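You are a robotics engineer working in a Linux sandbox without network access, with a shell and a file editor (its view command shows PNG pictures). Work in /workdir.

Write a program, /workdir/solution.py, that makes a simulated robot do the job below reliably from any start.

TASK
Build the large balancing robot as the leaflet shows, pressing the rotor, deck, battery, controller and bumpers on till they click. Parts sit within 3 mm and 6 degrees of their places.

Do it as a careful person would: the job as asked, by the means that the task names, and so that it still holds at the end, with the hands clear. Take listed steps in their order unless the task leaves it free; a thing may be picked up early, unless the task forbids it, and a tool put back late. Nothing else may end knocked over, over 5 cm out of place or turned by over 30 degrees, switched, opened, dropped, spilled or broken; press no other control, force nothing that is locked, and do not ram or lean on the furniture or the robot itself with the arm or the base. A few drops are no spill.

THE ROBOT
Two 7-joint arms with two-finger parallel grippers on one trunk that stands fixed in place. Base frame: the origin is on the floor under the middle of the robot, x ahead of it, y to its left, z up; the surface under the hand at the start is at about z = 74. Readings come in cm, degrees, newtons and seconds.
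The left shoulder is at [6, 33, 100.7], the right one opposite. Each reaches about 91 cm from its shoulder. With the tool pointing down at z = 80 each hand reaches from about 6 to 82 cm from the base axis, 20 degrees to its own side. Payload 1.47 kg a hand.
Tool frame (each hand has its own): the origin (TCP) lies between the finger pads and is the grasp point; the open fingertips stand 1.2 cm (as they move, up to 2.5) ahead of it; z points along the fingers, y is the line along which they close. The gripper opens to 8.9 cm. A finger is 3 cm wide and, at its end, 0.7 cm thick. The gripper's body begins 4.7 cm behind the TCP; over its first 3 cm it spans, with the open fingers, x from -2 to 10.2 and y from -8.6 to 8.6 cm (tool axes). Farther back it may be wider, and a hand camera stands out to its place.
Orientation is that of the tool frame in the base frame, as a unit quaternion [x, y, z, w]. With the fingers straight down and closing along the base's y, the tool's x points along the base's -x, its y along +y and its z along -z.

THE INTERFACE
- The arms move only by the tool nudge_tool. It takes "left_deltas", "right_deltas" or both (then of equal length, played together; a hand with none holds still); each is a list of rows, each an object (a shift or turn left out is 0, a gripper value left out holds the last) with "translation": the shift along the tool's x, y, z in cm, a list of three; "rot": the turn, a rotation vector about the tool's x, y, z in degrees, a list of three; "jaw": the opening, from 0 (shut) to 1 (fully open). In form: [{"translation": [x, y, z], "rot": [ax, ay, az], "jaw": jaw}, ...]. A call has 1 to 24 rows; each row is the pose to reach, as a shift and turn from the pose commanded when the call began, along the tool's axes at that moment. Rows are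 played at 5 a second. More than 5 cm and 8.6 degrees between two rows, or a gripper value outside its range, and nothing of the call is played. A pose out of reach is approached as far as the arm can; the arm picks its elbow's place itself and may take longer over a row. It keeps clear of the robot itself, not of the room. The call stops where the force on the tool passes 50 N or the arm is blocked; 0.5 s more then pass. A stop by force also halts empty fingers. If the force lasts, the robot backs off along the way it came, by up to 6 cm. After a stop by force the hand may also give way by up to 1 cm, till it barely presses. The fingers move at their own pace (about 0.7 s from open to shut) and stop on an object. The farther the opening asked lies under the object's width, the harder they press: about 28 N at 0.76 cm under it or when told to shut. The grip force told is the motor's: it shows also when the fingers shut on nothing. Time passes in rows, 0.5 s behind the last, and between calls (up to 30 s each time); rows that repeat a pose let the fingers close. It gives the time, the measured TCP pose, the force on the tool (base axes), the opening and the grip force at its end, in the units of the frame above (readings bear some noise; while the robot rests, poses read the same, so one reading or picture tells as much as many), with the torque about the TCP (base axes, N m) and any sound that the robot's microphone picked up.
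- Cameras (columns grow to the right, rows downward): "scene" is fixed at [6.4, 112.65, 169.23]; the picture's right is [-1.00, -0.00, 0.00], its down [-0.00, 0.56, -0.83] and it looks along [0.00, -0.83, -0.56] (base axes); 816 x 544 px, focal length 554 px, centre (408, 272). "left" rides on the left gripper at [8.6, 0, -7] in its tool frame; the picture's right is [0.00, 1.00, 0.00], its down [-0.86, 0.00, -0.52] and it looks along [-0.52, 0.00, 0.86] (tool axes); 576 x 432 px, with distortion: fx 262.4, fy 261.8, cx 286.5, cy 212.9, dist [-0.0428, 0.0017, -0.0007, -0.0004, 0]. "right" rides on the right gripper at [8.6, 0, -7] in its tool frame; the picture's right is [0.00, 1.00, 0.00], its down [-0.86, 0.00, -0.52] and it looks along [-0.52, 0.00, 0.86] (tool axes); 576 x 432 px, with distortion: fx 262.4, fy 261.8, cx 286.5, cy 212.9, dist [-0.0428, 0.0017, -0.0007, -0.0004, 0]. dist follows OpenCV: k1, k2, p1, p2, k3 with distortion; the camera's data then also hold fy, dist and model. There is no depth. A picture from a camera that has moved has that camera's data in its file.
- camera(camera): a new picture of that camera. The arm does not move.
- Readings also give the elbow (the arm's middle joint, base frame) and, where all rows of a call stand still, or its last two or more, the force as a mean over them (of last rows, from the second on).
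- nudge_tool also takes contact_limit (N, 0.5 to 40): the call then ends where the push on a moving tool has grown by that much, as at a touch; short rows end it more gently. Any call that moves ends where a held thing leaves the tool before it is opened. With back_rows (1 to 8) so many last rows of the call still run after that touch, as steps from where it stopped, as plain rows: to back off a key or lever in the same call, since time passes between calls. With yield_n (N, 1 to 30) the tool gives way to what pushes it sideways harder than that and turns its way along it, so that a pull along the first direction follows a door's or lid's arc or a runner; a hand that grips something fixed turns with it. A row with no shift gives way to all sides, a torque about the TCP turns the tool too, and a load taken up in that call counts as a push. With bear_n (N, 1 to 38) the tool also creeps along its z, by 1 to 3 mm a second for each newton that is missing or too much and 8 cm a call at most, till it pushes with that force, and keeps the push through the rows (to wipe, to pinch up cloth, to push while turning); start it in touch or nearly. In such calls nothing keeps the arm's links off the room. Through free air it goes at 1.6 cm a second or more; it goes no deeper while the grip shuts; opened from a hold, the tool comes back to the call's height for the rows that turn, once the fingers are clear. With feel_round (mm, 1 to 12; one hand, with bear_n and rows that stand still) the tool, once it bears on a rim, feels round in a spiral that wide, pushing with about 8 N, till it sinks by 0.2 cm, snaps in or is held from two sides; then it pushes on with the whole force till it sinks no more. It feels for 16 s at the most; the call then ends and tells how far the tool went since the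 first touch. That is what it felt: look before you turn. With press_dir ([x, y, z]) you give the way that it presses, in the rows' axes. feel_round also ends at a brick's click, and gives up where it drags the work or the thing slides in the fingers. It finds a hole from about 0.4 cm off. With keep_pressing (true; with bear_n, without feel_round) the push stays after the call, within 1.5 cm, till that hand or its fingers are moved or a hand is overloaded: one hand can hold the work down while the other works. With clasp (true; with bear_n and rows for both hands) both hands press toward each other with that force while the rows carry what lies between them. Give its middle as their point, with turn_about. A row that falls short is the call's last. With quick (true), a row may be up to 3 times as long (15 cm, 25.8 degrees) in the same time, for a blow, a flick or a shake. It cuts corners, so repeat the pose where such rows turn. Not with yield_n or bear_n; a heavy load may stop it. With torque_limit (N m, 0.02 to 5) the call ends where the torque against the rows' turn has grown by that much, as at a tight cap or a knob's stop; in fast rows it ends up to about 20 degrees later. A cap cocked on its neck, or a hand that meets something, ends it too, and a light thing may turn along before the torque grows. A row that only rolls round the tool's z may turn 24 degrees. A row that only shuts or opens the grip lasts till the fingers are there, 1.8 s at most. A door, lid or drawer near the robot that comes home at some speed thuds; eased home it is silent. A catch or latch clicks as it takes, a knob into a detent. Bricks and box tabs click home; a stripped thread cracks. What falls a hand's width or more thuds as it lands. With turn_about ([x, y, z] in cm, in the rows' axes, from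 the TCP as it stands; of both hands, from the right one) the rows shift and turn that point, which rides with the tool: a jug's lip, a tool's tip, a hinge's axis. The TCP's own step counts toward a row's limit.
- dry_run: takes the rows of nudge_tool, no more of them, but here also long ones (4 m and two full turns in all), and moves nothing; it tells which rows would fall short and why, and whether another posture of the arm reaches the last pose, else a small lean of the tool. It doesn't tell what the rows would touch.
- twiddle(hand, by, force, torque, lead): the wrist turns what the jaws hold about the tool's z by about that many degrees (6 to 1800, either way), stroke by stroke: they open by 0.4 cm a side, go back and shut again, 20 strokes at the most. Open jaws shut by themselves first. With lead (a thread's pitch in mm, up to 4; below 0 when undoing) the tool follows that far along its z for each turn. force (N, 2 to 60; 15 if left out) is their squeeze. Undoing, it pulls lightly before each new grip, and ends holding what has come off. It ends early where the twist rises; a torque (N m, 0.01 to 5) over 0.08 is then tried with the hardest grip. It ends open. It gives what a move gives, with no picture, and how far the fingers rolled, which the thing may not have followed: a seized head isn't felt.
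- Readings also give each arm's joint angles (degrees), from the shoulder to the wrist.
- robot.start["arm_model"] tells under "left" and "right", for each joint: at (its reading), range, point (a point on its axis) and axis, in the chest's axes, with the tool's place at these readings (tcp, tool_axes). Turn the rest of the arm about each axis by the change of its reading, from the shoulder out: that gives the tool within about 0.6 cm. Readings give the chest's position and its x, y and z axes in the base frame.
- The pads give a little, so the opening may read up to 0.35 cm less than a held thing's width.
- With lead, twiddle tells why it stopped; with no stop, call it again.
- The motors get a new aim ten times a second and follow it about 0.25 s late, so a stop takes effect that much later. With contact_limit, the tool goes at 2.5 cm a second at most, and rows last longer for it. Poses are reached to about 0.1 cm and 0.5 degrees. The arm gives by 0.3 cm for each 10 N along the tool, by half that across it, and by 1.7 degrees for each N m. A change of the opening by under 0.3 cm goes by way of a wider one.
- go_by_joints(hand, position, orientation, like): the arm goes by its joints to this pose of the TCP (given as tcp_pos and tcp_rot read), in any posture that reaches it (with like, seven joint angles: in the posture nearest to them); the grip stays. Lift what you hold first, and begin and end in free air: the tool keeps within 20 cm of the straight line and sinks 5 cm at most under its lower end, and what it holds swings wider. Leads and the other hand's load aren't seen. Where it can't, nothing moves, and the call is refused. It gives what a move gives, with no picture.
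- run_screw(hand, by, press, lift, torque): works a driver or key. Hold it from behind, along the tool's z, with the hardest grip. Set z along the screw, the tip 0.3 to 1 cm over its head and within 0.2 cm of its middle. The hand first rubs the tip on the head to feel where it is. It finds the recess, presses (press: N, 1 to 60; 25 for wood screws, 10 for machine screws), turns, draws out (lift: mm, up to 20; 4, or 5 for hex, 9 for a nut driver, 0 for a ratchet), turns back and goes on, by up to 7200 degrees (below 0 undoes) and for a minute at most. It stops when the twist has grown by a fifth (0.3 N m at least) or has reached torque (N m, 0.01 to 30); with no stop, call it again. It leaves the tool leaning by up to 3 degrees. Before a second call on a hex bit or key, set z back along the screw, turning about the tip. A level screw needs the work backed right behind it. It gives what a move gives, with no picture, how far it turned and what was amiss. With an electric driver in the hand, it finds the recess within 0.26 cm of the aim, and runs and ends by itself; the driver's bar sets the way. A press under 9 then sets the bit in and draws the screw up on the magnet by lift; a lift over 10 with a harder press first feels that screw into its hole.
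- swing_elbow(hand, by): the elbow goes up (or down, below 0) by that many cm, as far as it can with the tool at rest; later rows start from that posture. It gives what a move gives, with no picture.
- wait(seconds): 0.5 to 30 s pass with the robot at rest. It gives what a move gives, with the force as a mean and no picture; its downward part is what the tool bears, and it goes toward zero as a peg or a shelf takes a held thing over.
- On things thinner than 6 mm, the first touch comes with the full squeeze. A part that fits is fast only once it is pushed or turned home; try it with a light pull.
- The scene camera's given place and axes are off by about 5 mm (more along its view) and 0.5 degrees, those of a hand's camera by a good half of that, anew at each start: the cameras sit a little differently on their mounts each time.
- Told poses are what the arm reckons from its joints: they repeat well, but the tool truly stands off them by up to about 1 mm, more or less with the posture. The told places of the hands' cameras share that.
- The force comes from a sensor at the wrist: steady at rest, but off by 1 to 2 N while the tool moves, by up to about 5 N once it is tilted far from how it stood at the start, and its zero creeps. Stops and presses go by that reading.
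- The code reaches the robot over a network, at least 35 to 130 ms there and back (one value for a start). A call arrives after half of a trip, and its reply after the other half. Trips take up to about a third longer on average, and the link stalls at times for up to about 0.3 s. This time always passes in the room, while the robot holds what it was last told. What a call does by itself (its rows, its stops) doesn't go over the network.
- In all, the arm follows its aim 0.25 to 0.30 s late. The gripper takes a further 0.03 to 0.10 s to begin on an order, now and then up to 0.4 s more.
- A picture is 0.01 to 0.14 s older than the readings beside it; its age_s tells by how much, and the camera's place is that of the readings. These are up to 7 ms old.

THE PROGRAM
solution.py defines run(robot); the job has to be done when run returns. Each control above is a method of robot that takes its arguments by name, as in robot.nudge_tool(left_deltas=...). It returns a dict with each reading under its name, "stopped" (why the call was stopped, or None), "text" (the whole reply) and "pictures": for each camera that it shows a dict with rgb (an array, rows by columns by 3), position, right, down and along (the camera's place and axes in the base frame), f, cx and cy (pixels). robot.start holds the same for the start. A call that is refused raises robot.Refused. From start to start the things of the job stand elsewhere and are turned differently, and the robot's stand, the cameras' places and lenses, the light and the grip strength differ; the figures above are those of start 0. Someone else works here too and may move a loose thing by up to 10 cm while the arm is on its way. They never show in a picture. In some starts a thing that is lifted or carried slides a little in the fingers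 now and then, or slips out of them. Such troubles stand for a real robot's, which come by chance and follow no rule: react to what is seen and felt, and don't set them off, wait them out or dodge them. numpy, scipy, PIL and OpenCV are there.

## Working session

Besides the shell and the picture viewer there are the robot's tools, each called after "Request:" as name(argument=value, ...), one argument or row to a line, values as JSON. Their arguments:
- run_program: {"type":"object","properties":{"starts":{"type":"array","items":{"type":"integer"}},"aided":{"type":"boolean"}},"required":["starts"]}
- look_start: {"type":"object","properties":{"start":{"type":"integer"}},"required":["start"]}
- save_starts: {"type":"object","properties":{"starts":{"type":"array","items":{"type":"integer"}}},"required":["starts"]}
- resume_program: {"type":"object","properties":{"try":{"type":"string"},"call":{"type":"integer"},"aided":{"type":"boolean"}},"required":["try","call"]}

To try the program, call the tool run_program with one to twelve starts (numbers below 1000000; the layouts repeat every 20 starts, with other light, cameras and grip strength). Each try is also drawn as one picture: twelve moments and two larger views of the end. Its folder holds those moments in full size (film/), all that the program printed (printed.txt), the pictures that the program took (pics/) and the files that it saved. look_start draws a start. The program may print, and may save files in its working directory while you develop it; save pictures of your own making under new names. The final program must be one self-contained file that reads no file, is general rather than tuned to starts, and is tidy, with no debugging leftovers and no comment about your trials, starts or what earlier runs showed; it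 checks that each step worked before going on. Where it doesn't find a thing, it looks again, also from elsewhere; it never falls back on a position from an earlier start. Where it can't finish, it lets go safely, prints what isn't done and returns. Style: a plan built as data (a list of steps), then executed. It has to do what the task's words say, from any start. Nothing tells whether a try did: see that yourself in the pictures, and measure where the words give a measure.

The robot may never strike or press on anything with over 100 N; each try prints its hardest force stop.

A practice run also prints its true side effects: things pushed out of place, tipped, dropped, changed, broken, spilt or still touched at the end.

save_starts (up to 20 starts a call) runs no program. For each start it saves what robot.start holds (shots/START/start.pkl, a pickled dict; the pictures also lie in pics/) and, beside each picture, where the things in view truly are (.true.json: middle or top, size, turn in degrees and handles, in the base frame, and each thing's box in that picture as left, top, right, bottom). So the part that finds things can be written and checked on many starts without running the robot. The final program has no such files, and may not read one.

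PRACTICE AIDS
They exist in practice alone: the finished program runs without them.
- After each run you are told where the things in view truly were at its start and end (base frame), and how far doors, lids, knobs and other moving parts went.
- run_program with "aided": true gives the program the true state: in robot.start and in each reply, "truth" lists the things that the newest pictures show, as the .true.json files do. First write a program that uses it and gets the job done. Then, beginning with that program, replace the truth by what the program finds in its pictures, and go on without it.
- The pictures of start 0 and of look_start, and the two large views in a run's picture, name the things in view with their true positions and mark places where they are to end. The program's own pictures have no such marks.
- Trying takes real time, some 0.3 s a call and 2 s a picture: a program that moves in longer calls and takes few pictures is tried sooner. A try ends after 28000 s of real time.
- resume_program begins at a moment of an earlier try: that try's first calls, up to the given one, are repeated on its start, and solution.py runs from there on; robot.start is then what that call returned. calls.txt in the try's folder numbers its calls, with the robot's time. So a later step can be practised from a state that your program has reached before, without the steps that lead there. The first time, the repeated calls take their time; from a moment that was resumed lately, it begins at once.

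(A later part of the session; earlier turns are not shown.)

View /workdir/v/m.png

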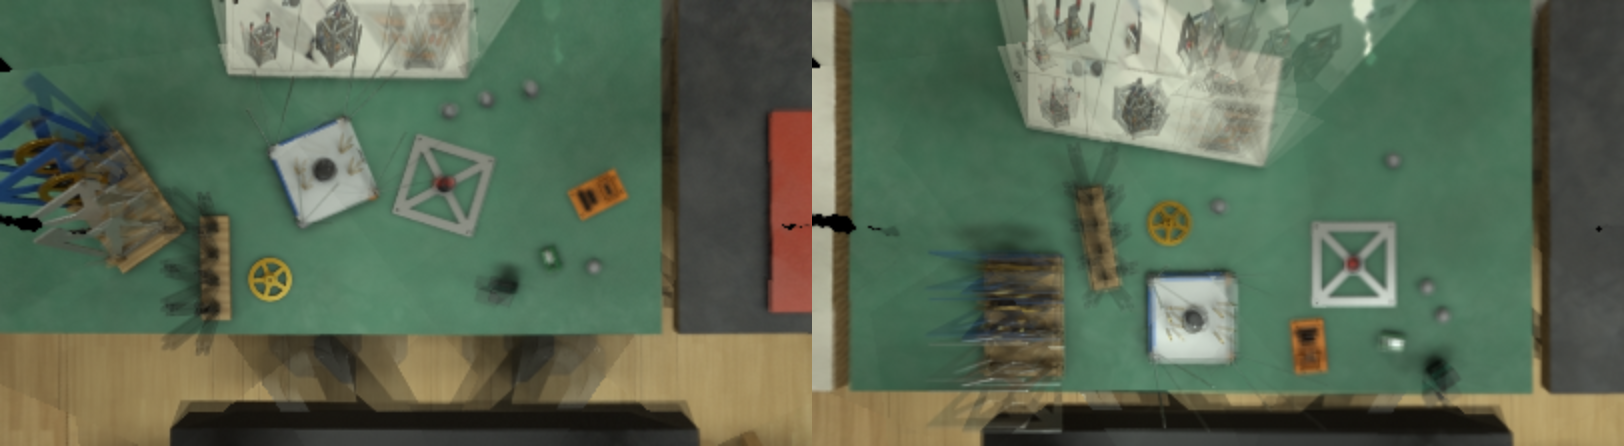

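```bash
cd /workdir && ls -la . src dev runs && cat src/a_geom.py
```

```text
.:
total 68
drwxr-xr-x  9 agent agent  4096 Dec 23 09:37 .
drwxr-xr-x 22 root  root   4096 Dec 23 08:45 ..
drwxr-xr-x  2 agent agent  4096 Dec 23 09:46 dev
drwxr-xr-x  2 agent agent  4096 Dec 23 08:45 pics
drwxr-xr-x 14 agent agent  4096 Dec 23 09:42 runs
drwxr-xr-x 22 agent agent  4096 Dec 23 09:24 shots
-rw-r--r--  1 agent agent 27013 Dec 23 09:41 solution.py
drwxr-xr-x  2 agent agent  4096 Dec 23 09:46 src
drwxr-xr-x  3 agent agent  4096 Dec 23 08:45 start0
drwxr-xr-x  2 agent agent  4096 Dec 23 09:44 v

dev:
total 60
drwxr-xr-x 2 agent agent 4096 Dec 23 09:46 .
drwxr-xr-x 9 agent agent 4096 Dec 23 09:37 ..
-rw-r--r-- 1 agent agent 1278 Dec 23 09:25 camlib.py
-rw-r--r-- 1 agent agent 1591 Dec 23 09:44 data.py
-rw-r--r-- 1 agent agent 2197 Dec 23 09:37 dv.py
-rw-r--r-- 1 agent agent 2156 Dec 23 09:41 e1.py
-rw-r--r-- 1 agent agent  774 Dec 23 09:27 mont.py
-rw-r--r-- 1 agent agent  945 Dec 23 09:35 ortho.py
-rw-r--r-- 1 agent agent 6314 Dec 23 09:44 pfit.py
-rw-r--r-- 1 agent agent 2073 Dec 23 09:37 t1.py
-rw-r--r-- 1 agent agent  642 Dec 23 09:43 t2.py
-rw-r--r-- 1 agent agent 1403 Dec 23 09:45 t3.py
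-rw-r--r-- 1 agent agent 1118 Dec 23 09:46 t4.py
-rw-r--r-- 1 agent agent 2278 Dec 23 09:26 xlib.py

runs:
total 56
drwxr-xr-x 14 agent agent 4096 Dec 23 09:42 .
drwxr-xr-x  9 agent agent 4096 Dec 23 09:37 ..
drwxr-xr-x  3 agent agent 4096 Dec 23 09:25 002_start1
drwxr-xr-x  4 agent agent 4096 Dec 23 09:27 003_start0
drwxr-xr-x  4 agent agent 4096 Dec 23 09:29 004_start0
drwxr-xr-x  4 agent agent 4096 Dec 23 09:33 005_start0
drwxr-xr-x  4 agent agent 4096 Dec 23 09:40 006_start0
drwxr-xr-x  4 agent agent 4096 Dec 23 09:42 007_start0
drwxr-xr-x  4 agent agent 4096 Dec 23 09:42 007_start1
drwxr-xr-x  4 agent agent 4096 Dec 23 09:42 007_start13
drwxr-xr-x  4 agent agent 4096 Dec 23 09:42 007_start16
drwxr-xr-x  4 agent agent 4096 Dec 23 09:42 007_start3
drwxr-xr-x  4 agent agent 4096 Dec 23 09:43 007_start6
drwxr-xr-x  4 agent agent 4096 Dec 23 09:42 007_start9

src:
total 52
drwxr-xr-x 2 agent agent  4096 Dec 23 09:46 .
drwxr-xr-x 9 agent agent  4096 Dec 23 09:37 ..
-rw-r--r-- 1 agent agent  6364 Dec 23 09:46 a_geom.py
-rw-r--r-- 1 agent agent  4613 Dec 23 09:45 b_models.py
-rw-r--r-- 1 agent agent 10395 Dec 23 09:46 c_vision.py
-rw-r--r-- 1 agent agent  5107 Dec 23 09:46 d_find.py
-rw-r--r-- 1 agent agent  4608 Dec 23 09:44 e_arm.py
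"""Builds the large balancing robot as its leaflet shows.

Every part is found and measured with the hand cameras, by fitting a model of it to the edges in
the pictures. The job is the list PLAN; each step is picked, aligned, pushed home and checked.
Lengths are in cm, angles in degrees and forces in newtons.
"""
import itertools
from dataclasses import dataclass, field

import cv2
import numpy as np
from scipy.ndimage import gaussian_filter1d
from scipy.spatial.transform import Rotation

TABLE_Z = 74.0
EPS = 1e-9


# ---------------------------------------------------------------- poses

def pose(x=0.0, y=0.0, z=0.0, yaw=0.0, pitch=0.0, roll=0.0):
    T = np.eye(4)
    T[:3, :3] = Rotation.from_euler('ZYX', [yaw, pitch, roll], degrees=True).as_matrix()
    T[:3, 3] = x, y, z
    return T


def twist(v):
    """The pose of a shift v[:3] and a rotation vector v[3:] (degrees)."""
    T = np.eye(4)
    T[:3, :3] = Rotation.from_rotvec(v[3:], degrees=True).as_matrix()
    T[:3, 3] = v[:3]
    return T


def untwist(T):
    return np.r_[T[:3, 3], Rotation.from_matrix(T[:3, :3]).as_rotvec(degrees=True)]


def inv(T):
    out = np.eye(4)
    out[:3, :3] = T[:3, :3].T
    out[:3, 3] = -T[:3, :3].T @ T[:3, 3]
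    return out


def apply(T, points):
    return np.asarray(points, float) @ T[:3, :3].T + T[:3, 3]


def yaw_of(T):
    return float(np.degrees(np.arctan2(T[1, 0], T[0, 0])))


def wrap(angle, period=360.0):
    return (angle + period / 2) % period - period / 2


def raised(T, dz):
    return pose(z=dz) @ T


def unit(v):
    return v / (np.linalg.norm(v, axis=-1, keepdims=True) + EPS)


# ---------------------------------------------------------------- solids

# name: (R, G, B) in a balanced picture, and the spread of log brightness, redness and blueness
COLOURS = {
    'table': ((75, 112, 88), (0.5, 0.08, 0.07)), 'white': ((168, 175, 167), (0.25, 0.07, 0.06)),
    'grey': ((122, 124, 116), (0.6, 0.08, 0.08)), 'steel': ((112, 115, 103), (0.5, 0.12, 0.12)),
    'black': ((32, 33, 29), (0.6, 0.13, 0.13)), 'brass': ((112, 90, 22), (0.8, 0.14, 0.35)),
    'orange': ((155, 90, 32), (0.6, 0.13, 0.25)), 'blue': ((36, 66, 108), (0.6, 0.25, 0.2)),
    'board': ((33, 82, 42), (0.5, 0.3, 0.18)), 'wood': ((115, 97, 64), (0.5, 0.08, 0.1)),
    'red': ((173, 55, 45), (0.5, 0.3, 0.2)), 'paper': ((160, 158, 136), (0.4, 0.07, 0.07)),
    'unsure': ((0, 0, 0), (1, 1, 1)),
}
COLOUR_ID = {name: i for i, name in enumerate(COLOURS)}
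PALETTE, SPREAD = (np.array(column, float) for column in zip(*COLOURS.values()))


class Solid:
    """A convex prism: an anticlockwise outline drawn up from z0 to z1, then moved by `frame`."""

    def __init__(self, outline, z0, z1, colour, frame=np.eye(4)):
        outline = np.asarray(outline, float)
        low = np.c_[outline, np.full(len(outline), z0)]
        high = np.c_[outline, np.full(len(outline), z1)]
        along = np.roll(low, -1, 0) - low
        normals = np.r_[unit(np.cross(along, [0, 0, 1])), [[0, 0, -1], [0, 0, 1]]]
        self.normals = normals @ frame[:3, :3].T
        self.offsets = np.sum(self.normals * apply(frame, np.r_[low, low[:1], high[:1]]), 1)
        low, high = apply(frame, low), apply(frame, high)
        self.edges = [*zip(low, np.roll(low, -1, 0)), *zip(high, np.roll(high, -1, 0)),
                      *zip(low, high)]
        self.corners = np.r_[low, high]
        self.centre = self.corners.mean(0)
        self.radius = np.linalg.norm(self.corners - self.centre, axis=1).max()
        self.colour = COLOUR_ID[colour]

    def hit(self, origin, rays):
        """How far along each ray the solid is met (inf where it is missed)."""
        slope = rays @ self.normals.T
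        gap = self.offsets - self.normals @ origin
        t = gap / np.where(np.abs(slope) < EPS, EPS, slope)
        enter = np.where(slope < 0, t, -np.inf).max(1)
        leave = np.where(slope >= 0, t, np.inf).min(1)
        return np.where((enter < leave) & (enter > 0), enter, np.inf)

    def distance(self, points):
        """A lower bound of each point's distance from the solid."""
        return (points @ self.normals.T - self.offsets).max(1)


def box(x, y, size_x, size_y, z0, z1, colour, frame=np.eye(4)):
    corners = np.array([[-1, -1], [1, -1], [1, 1], [-1, 1]]) * [size_x / 2, size_y / 2]
    return Solid(corners + [x, y], z0, z1, colour, frame)


def disc(x, y, diameter, z0, z1, colour, frame=np.eye(4)):
    sides = 10 if diameter < 1 else 20 if diameter < 4 else 36
    angles = np.arange(sides) * 2 * np.pi / sides
    radius = diameter / (1 + np.cos(np.pi / sides))
    return Solid(radius * np.c_[np.cos(angles), np.sin(angles)] + [x, y], z0, z1, colour, frame)


class Shape:
    """A union of solids, with points spread along their edges."""

    def __init__(self, solids, spacing=0.15):
        self.solids = solids
        points, tangents = [], []
        for a, b in itertools.chain(*(solid.edges for solid in solids)):
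            count = int(round(np.linalg.norm(b - a) / spacing))
            points += [a + (b - a) * (k + 0.5) / count for k in range(count)]
            tangents += [unit(b - a)] * count
        self.points, self.tangents = np.array(points), np.array(tangents)
        self.spacing = spacing
        self.corners = np.concatenate([solid.corners for solid in solids])
        self.centres = np.array([solid.centre for solid in solids])
        self.radii = np.array([solid.radius for solid in solids])


@dataclass(eq=False)
class Thing:
    kind: str
    shape: Shape
    pose: np.ndarray


def cast(things, origin, rays):
    """Distance and colour of what each unit ray meets first; the table lies behind all."""
    depth = np.full(len(rays), np.inf)
    colour = np.full(len(rays), COLOUR_ID['table'])
    for thing in things:
        start, local = apply(inv(thing.pose), origin), rays @ thing.pose[:3, :3]
        towards = thing.shape.centres - start
        squared = np.sum(towards ** 2, 1) - thing.shape.radii ** 2
        near = local @ towards.T > np.where(squared > 0, np.sqrt(np.abs(squared)), -np.inf)
        for k in np.flatnonzero(near.any(0)):
            solid, rows = thing.shape.solids[k], np.flatnonzero(near[:, k])
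            t = solid.hit(start, local[rows])
            closer = t < depth[rows]
            depth[rows[closer]], colour[rows[closer]] = t[closer], solid.colour
    return depth, colour
```

```bash
cd /workdir && cat src/b_models.py && cat src/c_vision.py
```

```text
# ---------------------------------------------------------------- the parts

SIDE = 14.6
ROD_AT = 6.5
CORNERS = [(-ROD_AT, -ROD_AT), (ROD_AT, -ROD_AT), (ROD_AT, ROD_AT), (-ROD_AT, ROD_AT)]
STANDOFFS = [(-1.4, 4.1), (1.4, 4.1), (-2.0, -3.9), (2.0, -3.9)]
FLOOR_TOP = 1.66
POST_LENGTH = 12.1
UPRIGHT = pose(z=POST_LENGTH / 2, roll=90)


def crossed_frame(side, bar, brace, hub, z0, z1, colour, frame=np.eye(4)):
    """A square frame with two diagonal braces and a square hub."""
    bars = [box(0, (side - bar) / 2, side, bar, z0, z1, colour, frame @ pose(yaw=yaw))
            for yaw in (0, 90, 180, 270)]
    braces = [box(0, 0, (side - bar) * 2 ** 0.5, brace, z0, z1, colour, frame @ pose(yaw=yaw))
              for yaw in (45, -45)]
    return bars + braces + [box(0, 0, hub, hub, z0, z1, colour, frame)]


def walls(x, y, size_x, size_y, thickness, z0, z1, colour):
    return [solid for s in (-0.5, 0.5) for solid in (
        box(x + s * (size_x - thickness), y, thickness, size_y, z0, z1, colour),
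        box(x, y + s * (size_y - thickness), size_x, thickness, z0, z1, colour))]


def floor_solids():
    top = FLOOR_TOP
    solids = [box(0, 0, SIDE, SIDE, top - 0.06, top, 'white'), box(0, 0, SIDE - 0.1, SIDE - 0.1, 1.35, top - 0.06, 'table'),
              box(0, 7.06, 10.4, 0.52, top - 0.05, top + 0.01, 'blue'),
              box(7.06, 0, 0.52, 10.4, top - 0.05, top + 0.01, 'blue'),
              disc(0, 0, 3.58, top, 2.4, 'black'), disc(0, 0, 0.5, 2.4, 4.0, 'unsure')]
    for x, y in CORNERS:
        solids += [disc(x, y, 2.2, 0, 1.35, 'orange'), disc(x, y, 0.5, top, 15.0, 'unsure'),
                   box(x, y, 1.7, 1.7, top - 0.01, top + 0.02, 'unsure')]
    for x, y in STANDOFFS:
        solids += [disc(x, y, 0.6, top, 4.8, 'brass'), disc(x, y, 0.4, 4.8, 5.6, 'unsure')]
    return solids


def deck_solids():
    return [box(0, 0, 5.62, 9.15, 0, 0.4, 'orange'), *walls(0, 1.95, 3.95, 2.55, 0.2, 0.4, 1.55, 'orange'),
            box(0, 1.95, 1.9, 0.7, 0.39, 0.45, 'black'), box(0, -1.22, 2.57, 0.88, 0.4, 1.25, 'black'),
            box(0, -2.73, 3.78, 0.88, 0.4, 1.25, 'black')]


def controller_solids():
    return [box(0, 0, 4.2, 2.6, 0.85, 1.02, 'board'), box(0, 0.75, 2.1, 0.48, 0, 0.85, 'black'),
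            box(0, -0.75, 3.38, 0.48, 0, 0.85, 'black'), box(-0.75, 0, 1.9, 1.08, 1.02, 1.35, 'grey'),
            disc(1.2, 0, 0.8, 1.02, 2.02, 'black')]


def post_solids():
    return [box(0, 0, 0.8, 0.8, 0, POST_LENGTH, 'black')] + [
        box(x, y, 0.57, 0.57, 0, POST_LENGTH, 'black') for x in (-0.5, 0.5) for y in (-0.5, 0.5)]


def face_solids(colour):
    return crossed_frame(POST_LENGTH - 0.02, 1.2, 1.4, 3.6, -0.15, 0.15, colour, UPRIGHT)


SHAPES = {
    'floor': Shape(floor_solids()),
    'rotor': Shape([disc(0, 0, 7.57, 0, 0.45, 'brass'), disc(0, 0, 2.0, 0.45, 1.47, 'brass'),
                    disc(0, 0, 0.52, 1.46, 1.48, 'black')]),
    'deck': Shape(deck_solids()),
    'battery': Shape([box(0, 0, 3.3, 1.95, 0, 6.3, 'black')]),
    'controller': Shape(controller_solids(), 0.1),
    'post': Shape(post_solids()),
    'drive face': Shape(face_solids('blue') + [disc(0, 0, 7.55, 1.05, 1.48, 'brass', UPRIGHT),
                                               disc(0, 0, 3.5, 0.15, 1.05, 'black', UPRIGHT)]),
    'plain face': Shape(face_solids('steel')),
    'top': Shape(crossed_frame(SIDE, 1.62, 1.42, 3.63, 0.27, 0.3, 'grey')
                 + [disc(0, 0, 2.5, 0.3, 1.62, 'black'), disc(0, 0, 1.55, 1.62, 1.82, 'red')]),
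    'bumper': Shape([disc(0, 0, 2.19, 0, 1.0, 'grey'), disc(0, 0, 1.98, 1.0, 1.22, 'grey'),
                     disc(0, 0, 1.2, 1.22, 1.42, 'grey')], 0.1),
    'post rack': Shape([box(0, 0, 4.95, 18.0, 0, 1.4, 'wood')]),
    'face rack': Shape([box(0, 0, 13.2, 21.0, 0, 1.2, 'wood')]),
    'leaflet': Shape([box(0, 14.85, 42, 29.7, -0.3, 0, 'paper', pose(z=0.3, roll=60))], 0.4),
}


def hand_shape(width, margin=0.12):
    """The fingers and the gripper's body in the tool frame, at this opening."""
    tip = tip_reach(width)
    solids = [box(0.6, 0, 5.6, 10.6, -9, -4.55, 'unsure')]
    for side in (-1, 1):
        solids += [box(0, side * (width / 2 + 0.3), 3 + 2 * margin, 0.6 + 2 * margin, tip - 3.7, tip + margin, 'unsure'),
                   box(0, side * (width / 2 + 0.7), 2.6, 1.5, tip - 5, tip - 0.8, 'unsure'),
                   box(0, side * (width / 4 + 3.2), 3.0, 6.4, -5, tip - 3.4, 'unsure')]
    return Shape(solids, 2.0)


def tip_reach(width):
    """How far the fingertips stand ahead of the TCP: the fingers swing on 5.5 cm links."""
    return float(np.sqrt(5.5 ** 2 - (width / 2 - 0.94) ** 2) - 3.0)


# ---------------------------------------------------------------- pictures and model fitting

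CAMERA_MOUNT = pose(8.6, 0, -7) @ pose(pitch=-31.14) @ pose(yaw=90)


def balanced(rgb):
    """The picture with brightness and colour cast taken out, judged by the green table."""
    image = rgb.astype(np.float32)
    pixels = cv2.resize(image, None, fx=0.25, fy=0.25, interpolation=cv2.INTER_AREA).reshape(-1, 3)
    r, g, b = pixels.T
    green = (g > 1.15 * r) & (g > 0.98 * b) & (g > 45)
    if green.sum() < 200:
        return image
    return image * (PALETTE[COLOUR_ID['table']] / np.median(pixels[green], 0)).astype(np.float32)


class View:
    """A hand camera's picture. `mount` corrects where the camera is told to be."""

    def __init__(self, picture, tcp, mount, fingers):
        self.image = balanced(picture['rgb'])
        u, _, vt = np.linalg.svd(np.array([picture[k] for k in ('right', 'down', 'along')], float).T)
        self.tool = np.eye(4)
        self.tool[:3, :3], self.tool[:3, 3] = u @ vt @ CAMERA_MOUNT[:3, :3].T, tcp
        self.told = self.tool @ CAMERA_MOUNT
        self.mount, self.pose = mount, self.told @ mount
        self.focal = np.array([picture['f'], picture['fy']])
        self.middle = np.array([picture['cx'], picture['cy']])
        self.dist = np.array(picture['dist'], float)
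        self.fingers = fingers

    def project(self, points):
        """Pixels of points in the base frame; far outside for what the lens cannot see."""
        local = apply(inv(self.pose), points)
        x, y = (local[:, :2] / np.maximum(local[:, 2:], 0.5)).T
        k1, k2, p1, p2 = self.dist[:4]
        r2 = x * x + y * y
        gain = 1 + k1 * r2 + k2 * r2 * r2
        bent = np.c_[x * gain + 2 * p1 * x * y + p2 * (r2 + 2 * x * x),
                     y * gain + p1 * (r2 + 2 * y * y) + 2 * p2 * x * y]
        return np.where(((local[:, 2] > 0.5) & (r2 < 4))[:, None], bent * self.focal + self.middle, -99)

    def inside(self, pixels, margin=0):
        height, width = self.image.shape[:2]
        return np.all((pixels >= margin) & (pixels <= [width - 1 - margin, height - 1 - margin]), -1)

    def sample(self, pixels, image=None):
        return cv2.remap(self.image if image is None else image, pixels.astype(np.float32), None,
                         cv2.INTER_LINEAR, borderMode=cv2.BORDER_REPLICATE)

    def rays(self, pixels):
        (fx, fy), (cx, cy) = self.focal, self.middle
        flat = cv2.undistortPoints(pixels.reshape(-1, 1, 2).astype(float),
                                   np.array([[fx, 0, cx], [0, fy, cy], [0, 0, 1]]), self.dist)[:, 0]
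        return unit(np.c_[flat, np.ones(len(flat))] @ self.pose[:3, :3].T)

    def occluders(self, scene):
        return [*scene, Thing('hand', self.fingers, self.pose @ inv(self.mount) @ inv(CAMERA_MOUNT))]


def colour_axes():
    """For each pair of colours, the weights on R, G and B that tell them apart despite shading."""
    axes = np.zeros((len(PALETTE), len(PALETTE), 3))
    for (i, a), (j, b) in itertools.permutations(enumerate(PALETTE), 2):
        spread = 8.0 ** 2 * np.eye(3) + 0.15 ** 2 * (np.outer(a, a) + np.outer(b, b))
        weights = np.linalg.solve(spread, b - a)
        axes[i, j] = weights / (weights @ (b - a))
    return axes


COLOUR_AXES = colour_axes()


class Edges:
    """The edges of a thing that a view should show: where its colour meets another."""

    def __init__(self, view, thing, scene):
        self.view, self.thing = view, thing
        eye = view.pose[:3, 3]
        points = apply(thing.pose, thing.shape.points)
        keep = np.flatnonzero(view.inside(view.project(points), 6))
        self.local = np.zeros((0, 3))
        if not len(keep):
            return
        pixel = np.median(np.linalg.norm(points[keep] - eye, axis=1)) / view.focal[0]
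        keep = keep[::max(1, int(2.5 * pixel / thing.shape.spacing))]
        depth = np.linalg.norm(points[keep] - eye, axis=1)
        rays = (points[keep] - eye) / depth[:, None]
        across = np.cross(thing.shape.tangents[keep] @ thing.pose[:3, :3].T, rays)
        things = view.occluders([thing, *(other for other in scene if other is not thing)])
        rows = np.flatnonzero((cast(things, eye, rays)[0] > depth - 0.04)
                              & (np.linalg.norm(across, axis=1) > 0.15))
        across = unit(across[rows]) / view.focal[0]
        beside = np.concatenate([unit(rays[rows] + k * across) for k in (-1.6, -0.1, 0.1, 1.6)])
        far_a, a, b, far_b = cast(things, eye, beside)[1].reshape(4, -1)
        good = (a != b) & (a == far_a) & (b == far_b) & (np.maximum(a, b) != COLOUR_ID['unsure'])
        self.local = thing.shape.points[keep[rows[good]]]
        self.tangents = thing.shape.tangents[keep[rows[good]]]
        self.colours = a[good], b[good]

    def __len__(self):
        return len(self.local)

    def measure(self, reach):
        """Looks up to `reach` pixels to either side of each edge point for the edge.

        Gives the points, how many pixels each moves across its edge per cm of shift, the pixels
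        by which the edge was found off, and how clear it was (0 to 1).
        """
        view, T = self.view, self.thing.pose
        points, tangents = apply(T, self.local), self.tangents @ T[:3, :3].T
        pixels = view.project(points)
        jacobian = np.stack([view.project(points + d) - pixels for d in 0.01 * np.eye(3)], 2) * 100
        along = unit(np.einsum('nij,nj->ni', jacobian, tangents))
        normal = np.c_[-along[:, 1], along[:, 0]]
        across = np.einsum('nij,nj->ni', jacobian, np.cross(tangents, points - view.pose[:3, 3]))
        normal *= np.sign(np.sum(normal * across, 1))[:, None]
        steps = np.arange(-reach - 3, reach + 3.1, 0.5)
        lines = pixels[:, None] + steps[None, :, None] * normal[:, None]
        profile = sum(view.sample(lines + k * along[:, None]) for k in (-1, 0, 1)) / 3
        signal = np.einsum('nsc,nc->ns', profile, COLOUR_AXES[self.colours])
        slope = 2 * gaussian_filter1d(signal, 1.6, axis=1, order=1, mode='nearest')
        left, mid, right = slope[:, 5:-7], slope[:, 6:-6], slope[:, 7:-5]
        merit = np.where((mid >= left) & (mid > right), np.minimum(mid, 0.2), 0)
        merit = merit * (1 - 0.5 * (steps[6:-6] / reach) ** 2)
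        rows, best = np.arange(len(points)), merit.argmax(1)
        left, mid, right = left[rows, best], mid[rows, best], right[rows, best]
        bend = np.minimum(left - 2 * mid + right, -EPS)
        offset = steps[6 + best] + np.clip(0.25 * (left - right) / bend, -0.5, 0.5)
        clear = np.clip((mid - 0.04) / 0.1, 0, 1) * (merit[rows, best] > 0) * view.inside(pixels, 2)
        return points, np.einsum('ni,nij->nj', normal, jacobian), offset, clear

    def found(self):
        """How many of the edge points the picture bears out."""
        if not len(self):
            return 0.0
        _, _, offset, clear = self.measure(3)
        return float(np.sum((clear > 0.2) * np.exp(-(offset / 1.2) ** 2)))


def twist_columns(frame, points, gradient):
    """Pixels that edge points move per cm and degree of a twist in `frame`."""
    turn = np.radians(np.cross(points - frame[:3, 3], gradient))
    return np.c_[gradient @ frame[:3, :3], turn @ frame[:3, :3]]


def robust_solve(A, offset, clear, sigma, drift, scale):
    """The step that best explains the offsets, given how far each unknown may drift in all."""
    step = np.zeros(len(sigma))
    for width in (2 * scale, scale, scale, scale, scale):
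        weight = clear / (1 + ((offset - A @ step) / width) ** 2) ** 2
        H = A.T @ (A * weight[:, None]) + np.diag(sigma ** -2.0)
        step = np.linalg.solve(H, A.T @ (weight * offset) - drift / sigma ** 2)
    return step


def fit(thing, views, scene, sigma, reaches=(8, 4, 2, 2), about=np.eye(4)):
    """Moves the thing to where the views show it, and gives the share of its edges that fit.

    `sigma` is how far it may be off along and about each axis of `about`, a frame in its own.
    """
    sigma, start = np.asarray(sigma, float), thing.pose @ about
    for reach in reaches:
        seen = [edges for edges in (Edges(view, thing, scene) for view in views) if len(edges)]
        if sum(map(len, seen)) < 8:
            return 0.0
        for _ in range(2):
            points, gradient, offset, clear = map(np.concatenate, zip(*(e.measure(reach) for e in seen)))
            frame = thing.pose @ about
            step = robust_solve(twist_columns(frame, points, gradient), offset, clear, sigma,
                                untwist(inv(start) @ frame), 0.5 * reach)
            thing.pose = frame @ twist(step) @ inv(about)
    return sum(edges.found() for edges in seen) / sum(map(len, seen))


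def calibrate(views, things, scene, mount, reaches=(6, 4, 3, 2, 2)):
    """Fits how the camera sits on its hand, together with the things that lie on the table."""
    sigma = np.array([0.3] * 3 + [0.3] * 3 + [2, 2, 0.01, 0.02, 0.02, 5] * len(things)
                     + [0.01] * 3 * len(views))
    first_slip = 6 + 6 * len(things)
    slips = np.zeros((len(views), 3))
    starts = [thing.pose for thing in things]
    for reach in reaches:
        blocks = []
        for (v, view), (k, thing) in itertools.product(enumerate(views), enumerate(things)):
            edges = Edges(view, thing, scene)
            if len(edges):
                points, gradient, offset, clear = edges.measure(reach)
                A = np.zeros((len(points), len(sigma)))
                A[:, :6] = -twist_columns(view.pose, points, gradient)
                A[:, 6 + 6 * k:12 + 6 * k] = twist_columns(thing.pose, points, gradient)
                A[:, first_slip + 3 * v:first_slip + 3 * v + 3] = -gradient
                blocks.append((A, offset, clear))
        drift = np.concatenate([untwist(mount), *(untwist(inv(start) @ thing.pose)
                                                  for start, thing in zip(starts, things)), *slips])
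        step = robust_solve(*map(np.concatenate, zip(*blocks)), sigma, drift, 0.5 * reach)
        mount = mount @ twist(step[:6])
        slips += step[first_slip:].reshape(-1, 3)
        for k, thing in enumerate(things):
            thing.pose = thing.pose @ twist(step[6 + 6 * k:12 + 6 * k])
        for view, slip in zip(views, slips):
            view.mount, view.pose = mount, pose(*slip) @ view.told @ mount
    return mount
```

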